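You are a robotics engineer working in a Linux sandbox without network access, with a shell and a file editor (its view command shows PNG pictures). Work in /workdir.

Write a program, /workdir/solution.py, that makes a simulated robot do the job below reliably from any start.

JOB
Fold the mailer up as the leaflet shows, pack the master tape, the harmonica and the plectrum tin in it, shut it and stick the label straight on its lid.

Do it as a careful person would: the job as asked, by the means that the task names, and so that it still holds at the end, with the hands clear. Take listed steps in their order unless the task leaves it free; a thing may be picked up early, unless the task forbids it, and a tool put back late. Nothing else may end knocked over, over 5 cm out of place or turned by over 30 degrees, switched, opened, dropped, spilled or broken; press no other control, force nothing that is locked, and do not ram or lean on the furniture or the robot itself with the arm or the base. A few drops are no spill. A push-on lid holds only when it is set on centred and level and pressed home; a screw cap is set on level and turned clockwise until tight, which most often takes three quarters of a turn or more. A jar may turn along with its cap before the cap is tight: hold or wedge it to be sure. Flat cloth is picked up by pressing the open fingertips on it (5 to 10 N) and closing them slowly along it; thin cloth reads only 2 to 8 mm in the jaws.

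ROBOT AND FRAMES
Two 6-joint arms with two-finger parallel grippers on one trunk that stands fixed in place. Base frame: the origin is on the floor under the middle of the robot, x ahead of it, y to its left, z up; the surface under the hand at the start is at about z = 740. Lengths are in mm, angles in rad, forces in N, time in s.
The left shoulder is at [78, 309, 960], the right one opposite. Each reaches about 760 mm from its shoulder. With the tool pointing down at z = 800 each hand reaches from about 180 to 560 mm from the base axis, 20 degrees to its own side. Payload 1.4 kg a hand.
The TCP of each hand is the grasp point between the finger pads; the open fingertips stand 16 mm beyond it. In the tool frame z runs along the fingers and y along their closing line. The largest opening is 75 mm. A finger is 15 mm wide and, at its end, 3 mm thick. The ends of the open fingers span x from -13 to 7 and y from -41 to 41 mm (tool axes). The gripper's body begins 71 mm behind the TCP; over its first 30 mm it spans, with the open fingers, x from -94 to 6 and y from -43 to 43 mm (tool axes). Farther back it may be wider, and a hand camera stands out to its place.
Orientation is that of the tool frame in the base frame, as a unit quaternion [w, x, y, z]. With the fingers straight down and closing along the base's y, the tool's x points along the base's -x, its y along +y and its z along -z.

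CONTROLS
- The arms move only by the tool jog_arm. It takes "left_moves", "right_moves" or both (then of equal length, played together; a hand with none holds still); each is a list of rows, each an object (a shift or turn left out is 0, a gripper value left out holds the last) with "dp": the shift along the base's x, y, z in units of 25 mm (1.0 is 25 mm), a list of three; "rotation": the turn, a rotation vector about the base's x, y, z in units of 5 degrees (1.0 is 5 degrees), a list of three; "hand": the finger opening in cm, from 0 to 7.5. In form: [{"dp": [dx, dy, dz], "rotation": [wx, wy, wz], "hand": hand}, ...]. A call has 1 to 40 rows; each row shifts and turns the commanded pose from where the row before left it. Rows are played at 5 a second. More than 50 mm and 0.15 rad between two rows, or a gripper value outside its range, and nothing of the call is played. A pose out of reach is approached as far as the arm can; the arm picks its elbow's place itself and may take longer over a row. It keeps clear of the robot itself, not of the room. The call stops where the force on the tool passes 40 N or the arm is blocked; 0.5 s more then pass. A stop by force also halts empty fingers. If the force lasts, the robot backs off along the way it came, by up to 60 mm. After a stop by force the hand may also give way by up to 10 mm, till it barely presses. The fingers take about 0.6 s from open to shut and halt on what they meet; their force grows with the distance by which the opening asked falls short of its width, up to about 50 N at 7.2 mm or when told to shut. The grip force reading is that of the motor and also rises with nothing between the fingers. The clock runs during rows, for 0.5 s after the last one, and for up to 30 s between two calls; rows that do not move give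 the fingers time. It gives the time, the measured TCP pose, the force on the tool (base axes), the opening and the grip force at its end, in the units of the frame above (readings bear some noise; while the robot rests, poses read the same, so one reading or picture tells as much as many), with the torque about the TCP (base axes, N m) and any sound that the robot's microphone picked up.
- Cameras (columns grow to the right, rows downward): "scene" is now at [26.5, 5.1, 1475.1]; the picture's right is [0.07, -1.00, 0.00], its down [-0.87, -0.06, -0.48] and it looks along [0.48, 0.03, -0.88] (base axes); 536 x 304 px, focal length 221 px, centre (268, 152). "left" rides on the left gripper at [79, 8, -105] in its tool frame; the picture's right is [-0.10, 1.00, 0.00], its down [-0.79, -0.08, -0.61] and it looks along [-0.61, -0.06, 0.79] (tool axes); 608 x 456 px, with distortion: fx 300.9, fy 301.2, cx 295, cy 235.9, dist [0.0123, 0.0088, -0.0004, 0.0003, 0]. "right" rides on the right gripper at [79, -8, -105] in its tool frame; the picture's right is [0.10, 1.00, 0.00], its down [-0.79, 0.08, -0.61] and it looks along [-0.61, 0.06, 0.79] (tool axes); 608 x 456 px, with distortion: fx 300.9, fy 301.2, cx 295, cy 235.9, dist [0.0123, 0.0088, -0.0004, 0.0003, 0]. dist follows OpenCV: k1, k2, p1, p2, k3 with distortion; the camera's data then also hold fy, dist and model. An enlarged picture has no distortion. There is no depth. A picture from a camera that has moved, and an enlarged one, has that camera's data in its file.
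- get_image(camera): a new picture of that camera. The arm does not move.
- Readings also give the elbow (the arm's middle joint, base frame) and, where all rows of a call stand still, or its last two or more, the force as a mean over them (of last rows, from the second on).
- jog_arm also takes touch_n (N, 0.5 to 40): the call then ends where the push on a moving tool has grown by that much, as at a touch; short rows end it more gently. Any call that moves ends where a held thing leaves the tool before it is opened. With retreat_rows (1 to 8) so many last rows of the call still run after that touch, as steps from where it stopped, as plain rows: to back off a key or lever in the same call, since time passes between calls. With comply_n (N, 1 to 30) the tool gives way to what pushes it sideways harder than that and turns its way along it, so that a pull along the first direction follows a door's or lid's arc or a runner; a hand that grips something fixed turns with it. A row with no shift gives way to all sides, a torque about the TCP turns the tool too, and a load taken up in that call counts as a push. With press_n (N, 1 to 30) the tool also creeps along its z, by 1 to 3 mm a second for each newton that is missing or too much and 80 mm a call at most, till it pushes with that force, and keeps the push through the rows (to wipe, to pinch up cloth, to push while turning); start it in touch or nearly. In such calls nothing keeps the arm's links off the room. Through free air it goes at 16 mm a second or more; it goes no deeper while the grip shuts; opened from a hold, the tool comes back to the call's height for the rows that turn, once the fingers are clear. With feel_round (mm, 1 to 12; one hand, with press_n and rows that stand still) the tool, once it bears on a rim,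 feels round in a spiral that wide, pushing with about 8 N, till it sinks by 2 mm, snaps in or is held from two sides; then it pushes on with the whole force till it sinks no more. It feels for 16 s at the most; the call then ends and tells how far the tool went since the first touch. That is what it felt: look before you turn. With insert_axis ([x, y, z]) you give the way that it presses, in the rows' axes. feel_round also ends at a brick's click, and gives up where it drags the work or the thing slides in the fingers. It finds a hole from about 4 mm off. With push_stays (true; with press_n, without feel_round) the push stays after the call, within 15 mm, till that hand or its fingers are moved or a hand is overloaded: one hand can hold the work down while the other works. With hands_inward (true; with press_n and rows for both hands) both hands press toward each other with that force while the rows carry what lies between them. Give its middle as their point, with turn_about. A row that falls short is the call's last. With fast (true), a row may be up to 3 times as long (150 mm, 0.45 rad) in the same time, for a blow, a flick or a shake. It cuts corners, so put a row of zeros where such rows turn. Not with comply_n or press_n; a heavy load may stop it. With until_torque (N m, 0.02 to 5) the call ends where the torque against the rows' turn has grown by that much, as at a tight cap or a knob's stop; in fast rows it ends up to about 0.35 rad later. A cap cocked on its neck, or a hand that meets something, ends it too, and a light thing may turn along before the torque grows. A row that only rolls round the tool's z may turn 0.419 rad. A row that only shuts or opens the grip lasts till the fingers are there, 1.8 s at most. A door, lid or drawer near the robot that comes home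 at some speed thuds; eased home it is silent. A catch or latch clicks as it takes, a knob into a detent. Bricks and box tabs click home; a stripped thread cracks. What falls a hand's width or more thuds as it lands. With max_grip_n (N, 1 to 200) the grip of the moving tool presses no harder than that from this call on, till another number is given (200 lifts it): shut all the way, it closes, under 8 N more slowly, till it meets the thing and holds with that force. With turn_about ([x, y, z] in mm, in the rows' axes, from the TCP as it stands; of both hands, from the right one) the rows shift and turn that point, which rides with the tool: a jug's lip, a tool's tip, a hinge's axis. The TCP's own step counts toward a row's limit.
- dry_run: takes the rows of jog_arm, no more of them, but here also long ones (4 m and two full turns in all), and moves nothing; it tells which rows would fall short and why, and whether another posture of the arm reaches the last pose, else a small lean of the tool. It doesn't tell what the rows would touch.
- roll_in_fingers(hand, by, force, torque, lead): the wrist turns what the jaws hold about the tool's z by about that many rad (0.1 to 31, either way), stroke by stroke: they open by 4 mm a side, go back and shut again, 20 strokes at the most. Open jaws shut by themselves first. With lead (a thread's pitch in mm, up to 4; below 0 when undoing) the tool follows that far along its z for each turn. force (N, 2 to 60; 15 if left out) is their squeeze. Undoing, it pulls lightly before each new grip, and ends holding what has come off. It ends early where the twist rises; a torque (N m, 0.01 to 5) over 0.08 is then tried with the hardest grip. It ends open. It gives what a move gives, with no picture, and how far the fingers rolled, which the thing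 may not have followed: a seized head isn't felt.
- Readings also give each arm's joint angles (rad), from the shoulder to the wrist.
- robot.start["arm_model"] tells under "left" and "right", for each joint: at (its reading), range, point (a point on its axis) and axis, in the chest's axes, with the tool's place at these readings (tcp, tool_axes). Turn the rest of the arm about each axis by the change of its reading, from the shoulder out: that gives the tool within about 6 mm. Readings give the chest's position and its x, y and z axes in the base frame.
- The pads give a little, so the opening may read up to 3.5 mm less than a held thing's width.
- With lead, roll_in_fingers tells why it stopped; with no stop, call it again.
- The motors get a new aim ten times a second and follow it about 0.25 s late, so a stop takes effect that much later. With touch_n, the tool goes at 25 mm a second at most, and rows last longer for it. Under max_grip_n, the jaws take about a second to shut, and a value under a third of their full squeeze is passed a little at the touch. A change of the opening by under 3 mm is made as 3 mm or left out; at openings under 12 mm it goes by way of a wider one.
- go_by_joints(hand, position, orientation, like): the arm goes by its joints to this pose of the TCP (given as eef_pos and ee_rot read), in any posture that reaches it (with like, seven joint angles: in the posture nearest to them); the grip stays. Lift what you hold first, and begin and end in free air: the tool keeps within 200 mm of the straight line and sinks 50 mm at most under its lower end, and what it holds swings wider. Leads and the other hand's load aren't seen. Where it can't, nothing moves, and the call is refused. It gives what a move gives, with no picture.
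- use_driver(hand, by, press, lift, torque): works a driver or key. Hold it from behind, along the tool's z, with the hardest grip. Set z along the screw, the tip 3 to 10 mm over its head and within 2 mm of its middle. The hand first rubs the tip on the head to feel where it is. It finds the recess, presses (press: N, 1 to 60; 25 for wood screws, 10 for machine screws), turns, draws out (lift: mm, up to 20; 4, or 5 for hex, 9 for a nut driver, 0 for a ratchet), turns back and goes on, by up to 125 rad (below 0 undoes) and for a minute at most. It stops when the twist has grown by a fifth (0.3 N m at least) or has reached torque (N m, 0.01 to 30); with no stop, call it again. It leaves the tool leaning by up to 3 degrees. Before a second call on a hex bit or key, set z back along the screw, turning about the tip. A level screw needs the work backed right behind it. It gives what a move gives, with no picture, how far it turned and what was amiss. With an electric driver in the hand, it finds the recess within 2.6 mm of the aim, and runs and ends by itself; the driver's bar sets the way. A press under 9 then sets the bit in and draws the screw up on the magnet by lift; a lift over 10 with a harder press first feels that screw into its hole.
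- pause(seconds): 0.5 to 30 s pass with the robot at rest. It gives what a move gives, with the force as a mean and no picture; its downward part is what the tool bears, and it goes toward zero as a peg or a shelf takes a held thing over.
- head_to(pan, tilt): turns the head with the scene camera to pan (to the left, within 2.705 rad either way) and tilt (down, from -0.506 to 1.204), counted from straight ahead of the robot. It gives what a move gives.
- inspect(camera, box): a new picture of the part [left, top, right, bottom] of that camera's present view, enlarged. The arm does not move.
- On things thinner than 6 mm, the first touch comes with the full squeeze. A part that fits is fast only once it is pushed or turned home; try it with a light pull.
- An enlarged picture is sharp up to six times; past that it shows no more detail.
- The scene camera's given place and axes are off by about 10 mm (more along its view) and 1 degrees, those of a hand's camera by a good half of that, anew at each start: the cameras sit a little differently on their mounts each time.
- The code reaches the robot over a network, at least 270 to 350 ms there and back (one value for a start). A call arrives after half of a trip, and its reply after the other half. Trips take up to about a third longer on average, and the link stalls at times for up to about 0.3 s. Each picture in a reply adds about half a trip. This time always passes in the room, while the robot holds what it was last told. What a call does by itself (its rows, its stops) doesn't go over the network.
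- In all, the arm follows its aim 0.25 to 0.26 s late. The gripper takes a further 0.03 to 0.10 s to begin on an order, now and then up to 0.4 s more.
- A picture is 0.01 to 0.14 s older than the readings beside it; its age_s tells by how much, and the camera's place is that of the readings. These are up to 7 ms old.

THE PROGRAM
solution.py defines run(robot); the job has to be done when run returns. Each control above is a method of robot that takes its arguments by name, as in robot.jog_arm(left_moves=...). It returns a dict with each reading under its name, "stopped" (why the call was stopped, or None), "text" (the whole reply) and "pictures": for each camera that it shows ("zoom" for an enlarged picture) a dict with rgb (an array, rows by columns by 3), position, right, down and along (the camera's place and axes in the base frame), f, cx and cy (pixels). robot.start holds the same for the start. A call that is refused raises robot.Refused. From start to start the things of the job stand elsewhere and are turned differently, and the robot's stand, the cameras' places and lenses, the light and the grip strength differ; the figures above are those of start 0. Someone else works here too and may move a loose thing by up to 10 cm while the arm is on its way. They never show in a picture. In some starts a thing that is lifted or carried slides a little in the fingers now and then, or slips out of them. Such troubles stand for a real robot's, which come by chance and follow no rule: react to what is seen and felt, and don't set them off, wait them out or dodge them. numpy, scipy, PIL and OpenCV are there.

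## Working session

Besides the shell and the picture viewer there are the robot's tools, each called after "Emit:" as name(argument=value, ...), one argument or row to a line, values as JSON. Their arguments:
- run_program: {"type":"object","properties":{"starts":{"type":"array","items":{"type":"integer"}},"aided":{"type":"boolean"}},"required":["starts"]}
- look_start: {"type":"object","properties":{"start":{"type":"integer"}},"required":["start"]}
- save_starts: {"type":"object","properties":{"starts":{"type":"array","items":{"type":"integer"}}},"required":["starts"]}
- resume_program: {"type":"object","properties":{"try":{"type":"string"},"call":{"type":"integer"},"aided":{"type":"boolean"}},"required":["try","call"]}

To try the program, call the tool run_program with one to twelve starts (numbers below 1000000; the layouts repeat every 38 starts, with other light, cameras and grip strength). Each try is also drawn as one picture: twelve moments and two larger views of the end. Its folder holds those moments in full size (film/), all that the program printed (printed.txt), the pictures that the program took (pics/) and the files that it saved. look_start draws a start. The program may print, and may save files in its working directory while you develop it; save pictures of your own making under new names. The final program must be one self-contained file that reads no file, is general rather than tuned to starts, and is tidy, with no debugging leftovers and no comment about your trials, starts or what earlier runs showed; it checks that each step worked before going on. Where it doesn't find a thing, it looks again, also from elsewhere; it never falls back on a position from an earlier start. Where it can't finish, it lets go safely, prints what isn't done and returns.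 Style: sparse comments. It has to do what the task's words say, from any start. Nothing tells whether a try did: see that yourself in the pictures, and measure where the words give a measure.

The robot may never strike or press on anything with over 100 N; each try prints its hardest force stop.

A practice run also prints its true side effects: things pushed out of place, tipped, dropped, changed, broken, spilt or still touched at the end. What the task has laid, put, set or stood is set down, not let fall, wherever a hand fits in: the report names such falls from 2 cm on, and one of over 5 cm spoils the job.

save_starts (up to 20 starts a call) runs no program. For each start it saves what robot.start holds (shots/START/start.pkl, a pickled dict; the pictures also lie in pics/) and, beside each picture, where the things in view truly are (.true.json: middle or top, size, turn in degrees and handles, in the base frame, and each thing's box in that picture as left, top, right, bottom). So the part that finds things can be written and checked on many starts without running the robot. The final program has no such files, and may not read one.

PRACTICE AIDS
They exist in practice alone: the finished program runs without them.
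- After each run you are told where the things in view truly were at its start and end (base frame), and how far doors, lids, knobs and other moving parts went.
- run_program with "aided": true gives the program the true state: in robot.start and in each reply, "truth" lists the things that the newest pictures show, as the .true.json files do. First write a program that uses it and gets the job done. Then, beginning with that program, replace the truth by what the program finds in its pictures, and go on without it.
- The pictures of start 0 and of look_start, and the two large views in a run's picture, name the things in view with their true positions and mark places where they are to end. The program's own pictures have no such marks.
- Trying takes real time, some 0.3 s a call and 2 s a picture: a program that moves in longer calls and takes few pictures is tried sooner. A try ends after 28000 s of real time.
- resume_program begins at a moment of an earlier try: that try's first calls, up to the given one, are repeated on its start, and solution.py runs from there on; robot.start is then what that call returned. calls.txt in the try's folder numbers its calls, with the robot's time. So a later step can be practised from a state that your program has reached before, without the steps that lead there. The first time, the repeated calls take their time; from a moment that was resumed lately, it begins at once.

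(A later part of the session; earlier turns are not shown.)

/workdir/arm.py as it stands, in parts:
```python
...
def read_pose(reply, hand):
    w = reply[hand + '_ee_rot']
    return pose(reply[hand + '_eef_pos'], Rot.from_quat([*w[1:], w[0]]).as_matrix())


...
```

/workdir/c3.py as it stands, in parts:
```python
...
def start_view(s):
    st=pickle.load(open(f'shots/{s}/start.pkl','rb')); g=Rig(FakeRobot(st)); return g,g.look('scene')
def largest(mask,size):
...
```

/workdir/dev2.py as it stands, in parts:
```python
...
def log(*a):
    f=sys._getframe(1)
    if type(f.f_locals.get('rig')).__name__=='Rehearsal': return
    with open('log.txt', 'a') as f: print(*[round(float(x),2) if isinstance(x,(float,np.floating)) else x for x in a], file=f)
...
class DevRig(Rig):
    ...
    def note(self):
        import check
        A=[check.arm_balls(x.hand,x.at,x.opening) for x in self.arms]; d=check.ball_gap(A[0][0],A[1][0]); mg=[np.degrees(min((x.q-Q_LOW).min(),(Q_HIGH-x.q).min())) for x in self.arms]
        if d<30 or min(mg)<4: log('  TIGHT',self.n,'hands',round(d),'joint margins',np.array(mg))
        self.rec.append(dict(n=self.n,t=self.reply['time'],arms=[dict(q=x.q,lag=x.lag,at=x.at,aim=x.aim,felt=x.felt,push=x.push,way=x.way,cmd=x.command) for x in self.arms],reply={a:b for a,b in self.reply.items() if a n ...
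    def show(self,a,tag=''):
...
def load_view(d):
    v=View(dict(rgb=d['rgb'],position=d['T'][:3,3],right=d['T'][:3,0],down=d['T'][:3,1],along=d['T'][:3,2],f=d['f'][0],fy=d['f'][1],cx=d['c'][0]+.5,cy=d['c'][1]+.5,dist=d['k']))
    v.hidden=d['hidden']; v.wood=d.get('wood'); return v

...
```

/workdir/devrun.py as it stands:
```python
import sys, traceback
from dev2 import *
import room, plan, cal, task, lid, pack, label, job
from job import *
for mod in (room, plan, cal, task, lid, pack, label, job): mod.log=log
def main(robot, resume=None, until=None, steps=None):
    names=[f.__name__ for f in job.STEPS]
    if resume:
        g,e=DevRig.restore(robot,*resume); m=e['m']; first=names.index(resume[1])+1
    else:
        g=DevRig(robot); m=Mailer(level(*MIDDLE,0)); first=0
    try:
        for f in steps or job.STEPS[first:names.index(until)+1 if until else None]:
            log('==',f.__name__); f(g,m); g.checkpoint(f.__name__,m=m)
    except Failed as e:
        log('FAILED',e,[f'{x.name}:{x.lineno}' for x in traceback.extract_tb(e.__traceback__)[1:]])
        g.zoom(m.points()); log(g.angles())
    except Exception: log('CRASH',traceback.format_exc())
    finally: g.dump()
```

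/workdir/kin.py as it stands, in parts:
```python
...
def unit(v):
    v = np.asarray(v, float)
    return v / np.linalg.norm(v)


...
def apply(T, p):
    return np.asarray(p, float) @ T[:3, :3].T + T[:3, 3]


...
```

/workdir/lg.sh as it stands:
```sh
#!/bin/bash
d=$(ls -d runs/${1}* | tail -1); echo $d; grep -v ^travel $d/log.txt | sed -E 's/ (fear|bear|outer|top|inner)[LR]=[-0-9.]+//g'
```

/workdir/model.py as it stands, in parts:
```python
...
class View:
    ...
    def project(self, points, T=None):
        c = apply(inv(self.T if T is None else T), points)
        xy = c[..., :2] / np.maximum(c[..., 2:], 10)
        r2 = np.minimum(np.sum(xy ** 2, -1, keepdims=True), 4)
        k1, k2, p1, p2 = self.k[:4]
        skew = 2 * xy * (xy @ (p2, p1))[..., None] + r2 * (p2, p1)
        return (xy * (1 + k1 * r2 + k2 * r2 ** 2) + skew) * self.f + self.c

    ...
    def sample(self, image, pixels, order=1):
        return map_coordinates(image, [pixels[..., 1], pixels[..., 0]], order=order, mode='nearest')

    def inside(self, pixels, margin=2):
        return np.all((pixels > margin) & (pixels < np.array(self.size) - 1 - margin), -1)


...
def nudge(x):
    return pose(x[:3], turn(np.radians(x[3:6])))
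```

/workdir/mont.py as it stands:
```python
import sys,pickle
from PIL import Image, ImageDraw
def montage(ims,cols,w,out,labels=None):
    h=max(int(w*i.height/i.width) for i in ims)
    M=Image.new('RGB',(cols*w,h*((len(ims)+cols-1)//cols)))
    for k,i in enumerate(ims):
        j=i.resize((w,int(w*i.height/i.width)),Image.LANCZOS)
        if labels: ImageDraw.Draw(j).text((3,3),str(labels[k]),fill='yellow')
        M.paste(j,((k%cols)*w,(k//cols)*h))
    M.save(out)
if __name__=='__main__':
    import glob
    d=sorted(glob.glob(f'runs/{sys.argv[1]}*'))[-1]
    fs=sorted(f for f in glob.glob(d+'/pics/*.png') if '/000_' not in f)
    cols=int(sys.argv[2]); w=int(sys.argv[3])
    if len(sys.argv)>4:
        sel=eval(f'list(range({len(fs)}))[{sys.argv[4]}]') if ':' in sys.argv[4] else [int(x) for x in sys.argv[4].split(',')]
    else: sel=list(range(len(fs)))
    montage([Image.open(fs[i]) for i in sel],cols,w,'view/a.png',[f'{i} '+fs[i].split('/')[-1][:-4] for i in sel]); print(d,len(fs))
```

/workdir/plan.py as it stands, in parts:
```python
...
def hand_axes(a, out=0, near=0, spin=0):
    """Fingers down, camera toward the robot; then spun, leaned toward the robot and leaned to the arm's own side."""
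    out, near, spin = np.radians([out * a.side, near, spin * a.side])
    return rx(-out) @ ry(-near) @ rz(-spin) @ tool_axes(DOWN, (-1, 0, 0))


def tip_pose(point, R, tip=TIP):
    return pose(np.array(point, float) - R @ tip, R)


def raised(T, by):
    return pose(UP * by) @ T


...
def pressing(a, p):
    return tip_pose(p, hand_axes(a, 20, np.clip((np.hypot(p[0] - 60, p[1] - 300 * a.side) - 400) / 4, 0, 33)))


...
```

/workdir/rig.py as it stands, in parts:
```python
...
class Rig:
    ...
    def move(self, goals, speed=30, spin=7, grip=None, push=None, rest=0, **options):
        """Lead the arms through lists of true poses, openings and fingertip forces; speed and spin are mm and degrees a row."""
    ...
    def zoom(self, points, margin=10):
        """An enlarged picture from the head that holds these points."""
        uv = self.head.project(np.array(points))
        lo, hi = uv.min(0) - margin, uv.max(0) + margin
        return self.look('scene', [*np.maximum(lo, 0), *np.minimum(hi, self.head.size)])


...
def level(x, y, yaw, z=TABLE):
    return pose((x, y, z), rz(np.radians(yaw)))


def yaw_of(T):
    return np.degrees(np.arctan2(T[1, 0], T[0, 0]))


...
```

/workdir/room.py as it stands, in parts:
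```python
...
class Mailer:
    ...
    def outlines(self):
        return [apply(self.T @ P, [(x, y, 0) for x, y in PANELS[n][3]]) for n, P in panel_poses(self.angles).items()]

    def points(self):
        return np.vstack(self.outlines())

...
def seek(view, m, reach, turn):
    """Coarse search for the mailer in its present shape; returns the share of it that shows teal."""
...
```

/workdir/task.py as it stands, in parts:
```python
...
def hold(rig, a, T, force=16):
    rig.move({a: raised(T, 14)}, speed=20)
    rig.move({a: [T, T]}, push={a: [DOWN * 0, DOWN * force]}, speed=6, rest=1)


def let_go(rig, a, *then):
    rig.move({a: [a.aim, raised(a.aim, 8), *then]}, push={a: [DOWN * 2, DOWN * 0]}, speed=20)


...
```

```bash
cd /workdir && ./lg.sh
```

```text
runs/065_start0
== exp
7 9 20 0 0 0 finger [  2.5 -57.    1.1] card [  0.1 -33.4   0. ] share 0.59 F [2.6 4.7 5.2] -123.0
7 9 20 0 0 0 finger [ 1.5 63.9 -0. ] card [ 1. 47.  0.] share 0.74 F [-3.2 -5.   6.9] -123.0
7 25 20 0 0 0 finger [  1.9 -59.8   1.1] card [  0.5 -40.8   0. ] share 0.68 F [2.7 4.1 6. ] -124.0
7 25 20 0 0 0 finger [ 1.2 62.9 -0.2] card [ 0. 46.  0.] share 0.73 F [-3.3 -5.   6.8] -124.0
3 9 20 0 0 0 finger [  3.4 -60.5   0.3] card [  1. -33.   0.] share 0.55 F [3.2 2.7 1.4] -124.0
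3 9 20 0 0 0 finger [ 1.7 60.4 -0.7] card [-1. 28.  0.] share 0.46 F [-4.1 -4.1  3.6] -124.0
13 9 20 0 0 0 finger [  4.6 -60.4   0.6] card [  3. -46.   0.] share 0.76 F [ 2.2  7.7 11.5] -124.0
13 9 20 0 0 0 finger [ 4.4 67.1  0.5] card [ 3. 56.  0.] share 0.83 F [-2.5 -7.3 11.8] -124.0
7 9 0 0 0 0 finger [  8.2 -42.    1.8] card [  7. -28.   0.] share 0.67 F [3.9 5.  5.6] -124.0
7 9 0 0 0 0 finger [-9.7 40.4  1. ] card [-8. 28.  0.] share 0.69 F [ 1.3 -4.   9.4] -124.0
7 9 0 20 0 0 finger [ -0.6 -61.7   1.2] card [  1. -39.   0.] share 0.63 F [2.  4.8 6.5] -124.0
7 9 0 20 0 0 finger [-2.5 62.4 -0.7] card [ 0. 37.  0.] share 0.59 F [-2.8 -6.2  7.7] -124.0
7 9 0 0 0 20 finger [  8.2 -39.9   1.6] card [  5. -26.   0.] share 0.65 F [3.3 4.7 5.3] -124.0
7 9 0 0 0 20 finger [-7.5 39.1  0.4] card [-6. 31.  0.] share 0.79 F [ 1.4 -4.3  9.6] -124.0
7 9 20 0 90 0 finger [  1.9 -60.4   1.2] card [  2.5 -35.2   0. ] share 0.58 F [1.9 4.6 5.6] -123.0
7 9 20 0 90 0 finger [ 0.6 59.7 -0.9] card [ 1. 35.  0.] share 0.59 F [-3.2 -5.9  7.5] -123.0
7 9 45 0 0 0 finger [  2.1 -61.8   1.2] card [  0.5 -53.8   0. ] share 0.87 F [1.9 4.  5. ] -124.0
7 9 45 0 0 0 finger [ 3.7 63.2 -0.2] card [ 4.5 62.2  0. ] share 0.99 F [-1.8 -4.4  8.4] -125.0
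CHECKPOINT exp call 200 t 338.3
```

```bash
cd /workdir && cat > solution.py <<'E'
import sys
sys.path.insert(0,'/workdir')
from devrun import *
def exp(g,m):
    L,R=g.arms
    def where():
        g.move({},push={R:R.push}); t=g.truth['mailer']; return apply(level(*t['centre'][:2],t['yaw']),(0,55,2))
    g.zoom(m.points()); c=apply(m.T,(0,55,2))
    go(g,m,R,raised(pressing(R,c),60),0)
    for force,out,near,spin,o,ax in ((7,45,0,0,0,0),(7,33,0,0,0,1),(7,45,15,0,0,1),(7,45,15,0,0,0),(7,55,0,0,0,1),(7,0,45,90,0,1),(7,0,45,0,0,1),(7,45,0,90,0,1),(7,45,0,45,0,1),(7,45,0,0,15,1),(4,45,0,0,0,1),(12,45,0,0,0,1)):
      o_=[]
      for way in(-1,1):
        p0=where(); p=p0+(9,-8,0); d=np.eye(3)[ax]*60.*way; Rm=hand_axes(R,out,near,spin); tip=(1,-o/2,16)
        g.move({R:tip_pose(p+(0,0,20),Rm,tip)},grip={R:o},rest=1); hold(g,R,tip_pose(p,Rm,tip),force); a=apply(R.at,TIP); p0=where()
        g.move({R:[tip_pose(p+d*k,Rm,tip) for k in(.1,1)]},push={R:force*(DOWN+.5*unit(d))},speed=12,rest=1); b=apply(R.at,TIP); F=R.felt; p1=where()
        o_+=['finger',b-a,'card',(p1-p0)[:2],'F',F]
        let_go(g,R,raised(R.aim,20))
      log(force,out,near,spin,o,'xy'[ax],*o_)
def run(robot): main(robot,('064_start0','look_round'),steps=[exp])
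E
```

```text
(no output)
```

Emit:
resume_program(
  try="064_start0",
  call=53,
  aided=true,
)

```text
start 0: the program ran to its end; ended at 413 s after 195 calls; force stops 0; side effects: none; picture: runs/066_start0/film.png
truly, at the start (base frame, mm): mailer middle [412.0, 32.0, 741.0], turned -125.0 degrees; master tape middle [385.0, -328.0, 752.0], turned -75.0 degrees; mailer inside top [415.0, 30.0, 743.0], turned -125.0 degrees; harmonica middle [478.0, -308.0, 753.0], turned -82.0 degrees; plectrum tin middle [563.0, -289.0, 752.0], turned -72.0 degrees; label middle [466.0, 350.0, 815.0], turned -84.0 degrees; label feeder middle [504.0, 354.0, 777.0], turned -84.0 degrees; mailer left front ear middle [398.0, 171.0, 741.0], turned to -0.0 degrees (shut 90.0, open 0.0); purple post tray middle [470.0, -309.0, 746.0], turned -78.0 degrees; mailer left inner wall middle [524.0, 194.0, 741.0], turned to 0.0 degrees (shut 90.0, open 0.0); mailer left wall top middle [502.0, 162.0, 741.0], turned to 0.0 degrees (shut 90.0, open 0.0); mailer front wall middle [337.0, 85.0, 741.0], turned to 0.0 degrees (shut 90.0, open 0.0); mailer left outer wall middle [480.0, 130.0, 741.0], turned to -0.0 degrees (shut 90.0, open 0.0); mailer right inner wall middle [300.0, -129.0, 741.0], turned to 0.0 degrees (shut 90.0, open 0.0)
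truly, at the end (base frame, mm): mailer middle [436.0, 72.0, 741.0], turned -122.0 degrees; master tape middle [385.0, -329.0, 752.0], turned -75.0 degrees; mailer inside top [439.0, 70.0, 743.0], turned -122.0 degrees; harmonica middle [478.0, -308.0, 753.0], turned -82.0 degrees; plectrum tin middle [563.0, -290.0, 752.0], turned -72.0 degrees; label middle [466.0, 350.0, 815.0], turned -84.0 degrees; mailer back wall middle [514.0, 24.0, 742.0], turned to 0.0 degrees (shut 90.0, open 0.0); mailer right back ear middle [458.0, -65.0, 742.0], turned to 0.3 degrees (shut 90.0, open 0.0); mailer left back ear middle [568.0, 114.0, 742.0], turned to 0.4 degrees (shut 90.0, open 0.0); mailer lid middle [591.0, -23.0, 742.0], turned to -0.0 degrees (shut 90.0, open 0.0); mailer right outer wall middle [373.0, -29.0, 742.0], turned to 0.0 degrees (shut 90.0, open 0.0); mailer left outer wall middle [498.0, 173.0, 742.0], turned to 0.0 degrees (shut 90.0, open 0.0); mailer front wall middle [358.0, 120.0, 742.0], turned to 0.1 degrees (shut 90.0, open 0.0); mailer right lid wing middle [539.0, -107.0, 742.0], turned to 0.4 degrees (shut 90.0, open 0.0); mailer left lid wing middle [642.0, 61.0, 742.0], turned to 0.1 degrees (shut 90.0, open 0.0); mailer right wall top middle [353.0, -63.0, 742.0], turned to 0.0 degrees (shut 90.0, open 0.0)
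truly, parts that move: mailer left front ear turns from 90 (shut) to 0 (open) degrees: -0 at the start, -0 to -0 on the way, 0 at the end; mailer left inner wall turns from 90 (shut) to 0 (open) degrees: 0 at the start, 0 to 0 on the way, 0 at the end; mailer left wall top turns from 90 (shut) to 0 (open) degrees: 0 at the start, 0 to 0 on the way, -0 at the end; mailer front wall turns from 90 (shut) to 0 (open) degrees: 0 at the start, 0 to 0.1 on the way, 0.1 at the end; mailer left outer wall turns from 90 (shut) to 0 (open) degrees: -0 at the start, -0 to 0.2 on the way, 0 at the end; mailer right inner wall turns from 90 (shut) to 0 (open) degrees: 0 at the start, 0 to 0 on the way, 0 at the end; mailer right wall top turns from 90 (shut) to 0 (open) degrees: 0 at the start, -0.1 to 0.1 on the way, 0 at the end; mailer right back ear turns from 90 (shut) to 0 (open) degrees: 0 at the start, 0 to 0.3 on the way, 0.3 at the end
```

```bash
cd /workdir && ./lg.sh
```

```text
runs/066_start0
== exp
7 45 0 0 0 x finger [-56.1  -0.5   1.2] card [-54.6   0.2] F [ 5.4 -0.3  7.3] finger [60.9 -0.1 -1. ] card [52.  1.] F [-5.   0.   6.3]
7 33 0 0 0 y finger [  0.1 -58.3   0.9] card [ -0.9 -38.4] F [3.3 3.9 5.4] finger [ 4.8 61.   0.1] card [ 4. 56.] F [-1.6 -4.2  6.7]
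7 45 15 0 0 y finger [  3.5 -65.3   1. ] card [ 0. -5.] F [2.1 3.6 6.1] finger [-5.8 67.  -0.1] card [ 0. 11.] F [-0.7 -1.2  7.1]
7 45 15 0 0 x finger [-71.8   3.6   0.4] card [-9.  0.] F [3.5 0.5 6.7] finger [71.3 -5.4 -1.5] card [ 9. -1.] F [-4.1  0.5  6.2]
7 55 0 0 0 y finger [  2.5 -64.    1.3] card [  0. -11.] F [2.4 2.6 4.8] finger [ 3.1 64.9 -0.2] card [ 2. 18.] F [-2.4 -3.1  7.3]
7 0 45 90 0 y finger [  1.5 -61.7   1.8] card [  2.5 -58.2] F [-0.2  5.   6. ] finger [-4.4 61.6 -1.1] card [-1.5 50.8] F [-0.9 -5.6  6.9]
7 0 45 0 0 y finger [  2.1 -61.7   1. ] card [  4. -37.] F [0.2 4.5 6.4] finger [-5.3 61.5 -0.5] card [ 1. 10.] F [-2.1 -5.3  7.6]
7 45 0 90 0 y finger [  0.8 -60.6   0.9] card [  0. -22.] F [2.7 3.5 6.4] finger [ 3.3 64.2  0. ] card [ 3. 52.] F [-2.5 -4.5  6.9]
7 45 0 45 0 y finger [ -1.3 -60.1   0.3] card [  3.5 -44.2] F [3.  4.  5.9] finger [ 3.6 63.7 -0.3] card [ 4. 60.] F [-2.  -4.6  7.9]
7 45 0 0 15 y finger [ -0.  -64.2   1.2] card [ -1. -54.] F [2.8 2.9 6.4] finger [ 4.9 58.4 -0.4] card [ 4.5 54.2] F [-3.7 -6.1  9.6]
4 45 0 0 0 y finger [  1.  -62.6   0.4] card [  0. -43.] F [2.6 3.2 1.6] finger [-0.1 59.2 -0.2] card [-1. 43.] F [-3.1 -4.   5.6]
12 45 0 0 0 y finger [  4.7 -66.3   0.7] card [  2.5 -58.2] F [ 1.9  5.4 10. ] finger [ 3.8 62.4 -0.6] card [ 6. 59.] F [-1.5 -8.  12.4]
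CHECKPOINT exp call 248 t 413.1
```

```bash
cd /workdir
cat > sv.py <<'E'
"""sv.py RUN n1 n2 ...: draw model on stored views (indices), pose from truth or given"""
import sys,glob,pickle
from dev2 import *
from room import *
def draw(v,m,col=(255,255,0)):
    img=v.rgb.copy(); img[v.hidden>0]=img[v.hidden>0]*.7
    for p in m.outlines(): cv2.polylines(img,[(v.project(p)*8).round().astype('i4')],True,col,1,cv2.LINE_AA,3)
    return img
def views(run):
    return pickle.load(open(sorted(glob.glob(f'runs/{run}*'))[-1]+'/views.pkl','rb'))
E
python3 - <<'E'
from sv import *
from mont import *
V=views('064_start0'); print([(i,d['n'],d['cam']) for i,d in enumerate(V)][-14:])
ims=[]
for i in (-12,-11,-10,-5,-4,-1):
    v=load_view(V[i]); m=Mailer(level(361,109,-179),dict(back=83,lid=-3))
    if i==-5: print(seek(v,m,150,60),m.T[:2,3],yaw_of(m.T))
    ims.append(Image.fromarray(draw(v,m)))
montage(ims,3,600,'view/a.png')
E
```

```text
[(53, 123, 'left'), (54, 124, 'right'), (55, 127, 'scene'), (56, 128, 'left'), (57, 129, 'right'), (58, 130, 'scene'), (59, 131, 'scene'), (60, 132, 'left'), (61, 133, 'right'), (62, 136, 'scene'), (63, 137, 'scene'), (64, 138, 'left'), (65, 139, 'right'), (66, 140, 'scene')]
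0.4864417854579854 [431. 149.] 165.00000000000003
```

View /workdir/view/a.png

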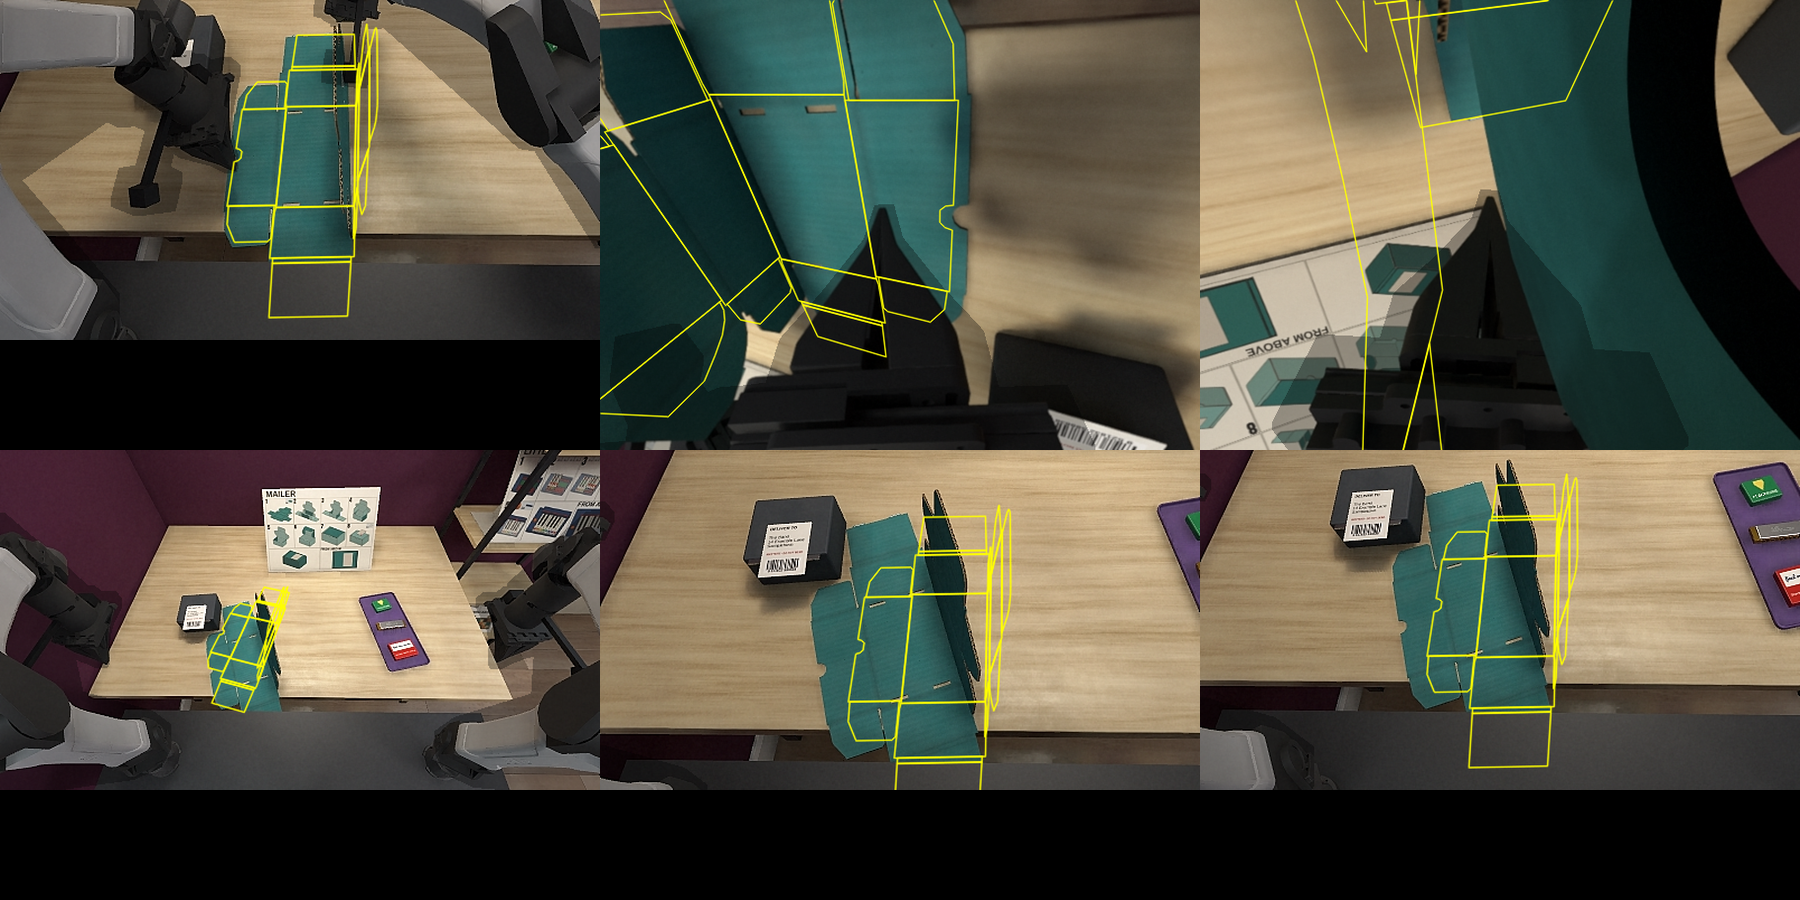

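```bash
cd /workdir && grep -H ^fingers runs/064*/log.txt | cut -d/ -f2,3; python3 - <<'E'
from sv import *
from mont import *
ims=[]
for s in (0,12,5):
    V=views(f'064_start{s}')
    ims+=[Image.fromarray(d['rgb']) for d in V if d['cam']!='scene' and d['f'][0]>400]
montage(ims,3,600,'view/a.png')
E
```

```text
064_start0/log.txt:fingers left [ 1.2  2.7  6.9  3.5 -0.   0. ] 33 46
064_start0/log.txt:fingers right [ 1.5  1.  -4.9  0.5  0.1 -0.1] 39 46
064_start12/log.txt:fingers left [-9.6 -3.5  9.6  0.  -0.1 -3.6] 24 46
064_start12/log.txt:fingers right [ 2.1 -3.6 -5.2  0.7  0.1 -0. ] 41 46
064_start2/log.txt:fingers left [-0.7 -4.8  2.9  0.   0.   0.1] 34 46
064_start2/log.txt:fingers right [-3.1 -1.4  6.1  0.5  0.1 -0. ] 39 46
064_start20/log.txt:fingers left [-2.5  1.2  3.3  0.7  0.  -0. ] 34 46
064_start20/log.txt:fingers right [-1.8  2.7  3.3  0.   0.1  0. ] 41 46
064_start26/log.txt:fingers left [-5.2 -2.2 16.8  0.1  0.  -0.1] 26 46
064_start26/log.txt:fingers right [-1.9  3.9  7.1  0.1  0.   3.7] 31 46
064_start5/log.txt:fingers left [-5.9 -4.1  8.   0.   0.   0.1] 32 46
064_start5/log.txt:fingers right [-0.6 -0.8  2.5  0.3  0.1 -0.1] 39 46
```

View /workdir/view/a.png

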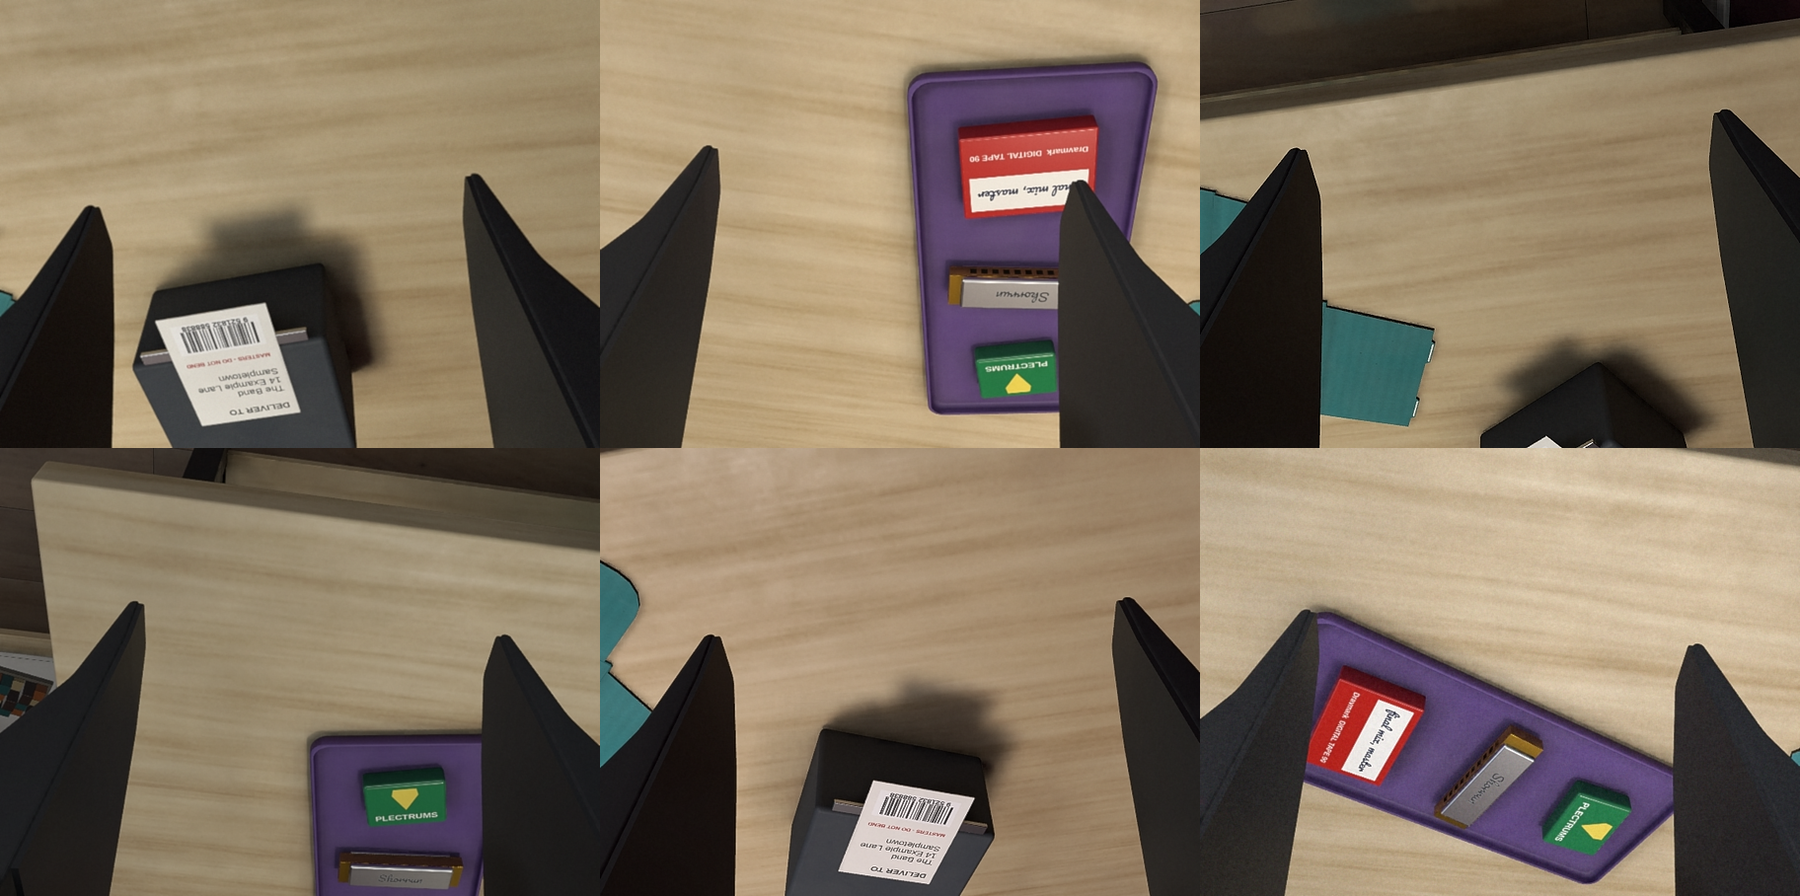

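```bash
cd /workdir && cat > f1.py <<'E'
from sv import *
from mont import *
import json
data=[]
for s in (0,2,5,12,20,26):
    st=pickle.load(open(f'shots/{s}/start.pkl','rb')); V=views(f'064_start{s}')
    for d in V:
        if d['cam']!='scene' and d['f'][0]>400:
            h=d['cam']; M=inv(read_pose(st,h))@View(st['pictures'][h]).T
            data.append((s,h,load_view(d),M,d['arms'][HANDS.index(h)][1]))
def outline(edge,opening,counts):
    P,W=[],[]
    for s in(-1,1):
        e=(np.array(edge,float)+(0,opening/2,0))*(1,s,1)
        for i,n in counts:
            P+=[e[i]+(e[i+1]-e[i])*t for t in np.linspace(.2,.8,n)]; W+=[unit(e[i+1]-e[i])*s]*n
    return np.array(P),np.array(W)
EDGE0=[(6,5.7,-6),(6,2.5,14.5),(6,1.8,16),(6,0,16),(-4,0,16),(-24,0,-4)]; CNT=((0,8),(2,3),(3,4),(4,8))
def fitf(view,M,points,ways,reaches=(36,24,14,8,4,4)):
    light=np.log(view.smooth.sum(-1)+20); x=np.zeros(6); sig=np.array([4]*3+[.3]*3)
    px=lambda x,p=points: view.project(p,nudge(x*sig)@M)
    for reach in reaches:
        uv=px(x); d=px(x,points+ways)-uv; n=d[:,::-1]*(-1,1)/np.linalg.norm(d,axis=1,keepdims=True)
        steps=np.arange(-reach-2,reach+2.1,.5); prof=view.sample(light,uv[:,None]+steps[:,None]*n[:,None])
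        rise=np.minimum(prof[:,6:-2]-prof[:,2:-6],1)*(prof[:,:-8]<np.median(prof[:,0])+.3)
        seen,keep=uv+steps[4:-4][rise.argmax(1),None]*n,rise.max(1)>.12
        for _ in range(3):
            e=np.sum((px(x)-seen)*n,1); w=keep/(1+(e/(reach/2))**2)/2
            x=least_squares(lambda x:np.r_[np.sum((px(x)-seen)*n,1)*w,x],x).x
    return x*sig,px(x),seen,n,keep
if __name__=='__main__':
    ims=[]
    for s,h,v,M,o in data:
        P,W=outline(EDGE0,o,CNT); x,uv,seen,n,keep=fitf(v,M,P,W); e=np.sum((uv-seen)*n,1)
        print(s,h[0],o,x,(np.abs(e)<2.5).sum(),np.round(e[[0,7,9,11,14,15,22,23,30,32,34,37,38,45]]))
        if s in(0,12,26):
            img=v.rgb.copy()
            for p,q in zip(uv,seen): cv2.circle(img,tuple(p.round().astype(int)),1,(255,255,0),-1); cv2.circle(img,tuple(q.round().astype(int)),1,(255,0,0),-1)
            ims.append(Image.fromarray(img))
    montage(ims,3,640,'view/a.png')
E
python3 f1.py
```

```text
0 l 75.1 [ 2.6  3.5  1.5  0.1  0.  -0.1] 34 [-1. -0.  1. -0. -0. -1.  1. -0.  1. -0.  1.  4.  4.  4.]
0 r 75.1 [ 1.4  0.9 -4.9  0.2  0.  -0.1] 41 [-1.  0.  3. -0. -1. -1.  0. -1.  1.  4.  1.  0. -1.  1.]
2 l 75.0 [-4.8 -1.8 16.5  0.1  0.1 -0.1] 31 [-1. -1.  3. -0. -0. -2.  1. -1.  1.  0.  4.  5.  5.  5.]
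2 r 75.0 [-2.6  2.8 10.9  0.   0.  -0. ] 40 [-1.  0.  4.  1.  1. -1.  1. -1. -0.  4.  0.  0. -2.  1.]
5 l 75.0 [-5.8 -4.   7.6 -0.   0.   0.1] 31 [-0.  0.  4.  1.  0. -1.  1. -1.  0. -0.  4.  4.  4.  4.]
5 r 75.0 [-0.7 -0.8  2.3  0.2  0.  -0.1] 39 [-1.  0.  4.  0. -0. -1.  1. -0.  1.  4.  1.  1. -1.  1.]
12 l 75.0 [-13.7  -3.    6.2   0.1   0.1  -0.1] 31 [-2. -0.  3.  0.  0. -1.  0. -1.  0.  0.  4.  4.  4.  4.]
12 r 75.0 [ 2.1 -3.8 -5.   0.2  0.  -0.1] 41 [-2.  0.  3. -1. -1. -1.  1. -0.  1.  4.  0.  1. -1.  1.]
20 l 75.0 [-2.4  1.2  2.9  0.2  0.1 -0.2] 34 [-1.  0.  2. -0. -0. -2.  1. -1.  1.  0.  1.  4.  4.  4.]
20 r 75.0 [-1.8  2.7  3.2 -0.   0.  -0. ] 40 [-0.  1.  4.  0.  1. -1.  1. -1. -0.  4.  0.  0. -1.  1.]
26 l 75.0 [-5.3 -2.  16.5  0.1  0.1 -0.1] 31 [-1. -1.  3. -0. -0. -2.  1. -1.  0.  1.  4.  5.  5.  5.]
26 r 75.0 [-2.4  2.2 10.9  0.1  0.  -0. ] 40 [-1.  1.  4.  1.  1. -1.  1. -0.  0.  4.  1.  1. -2.  1.]
```

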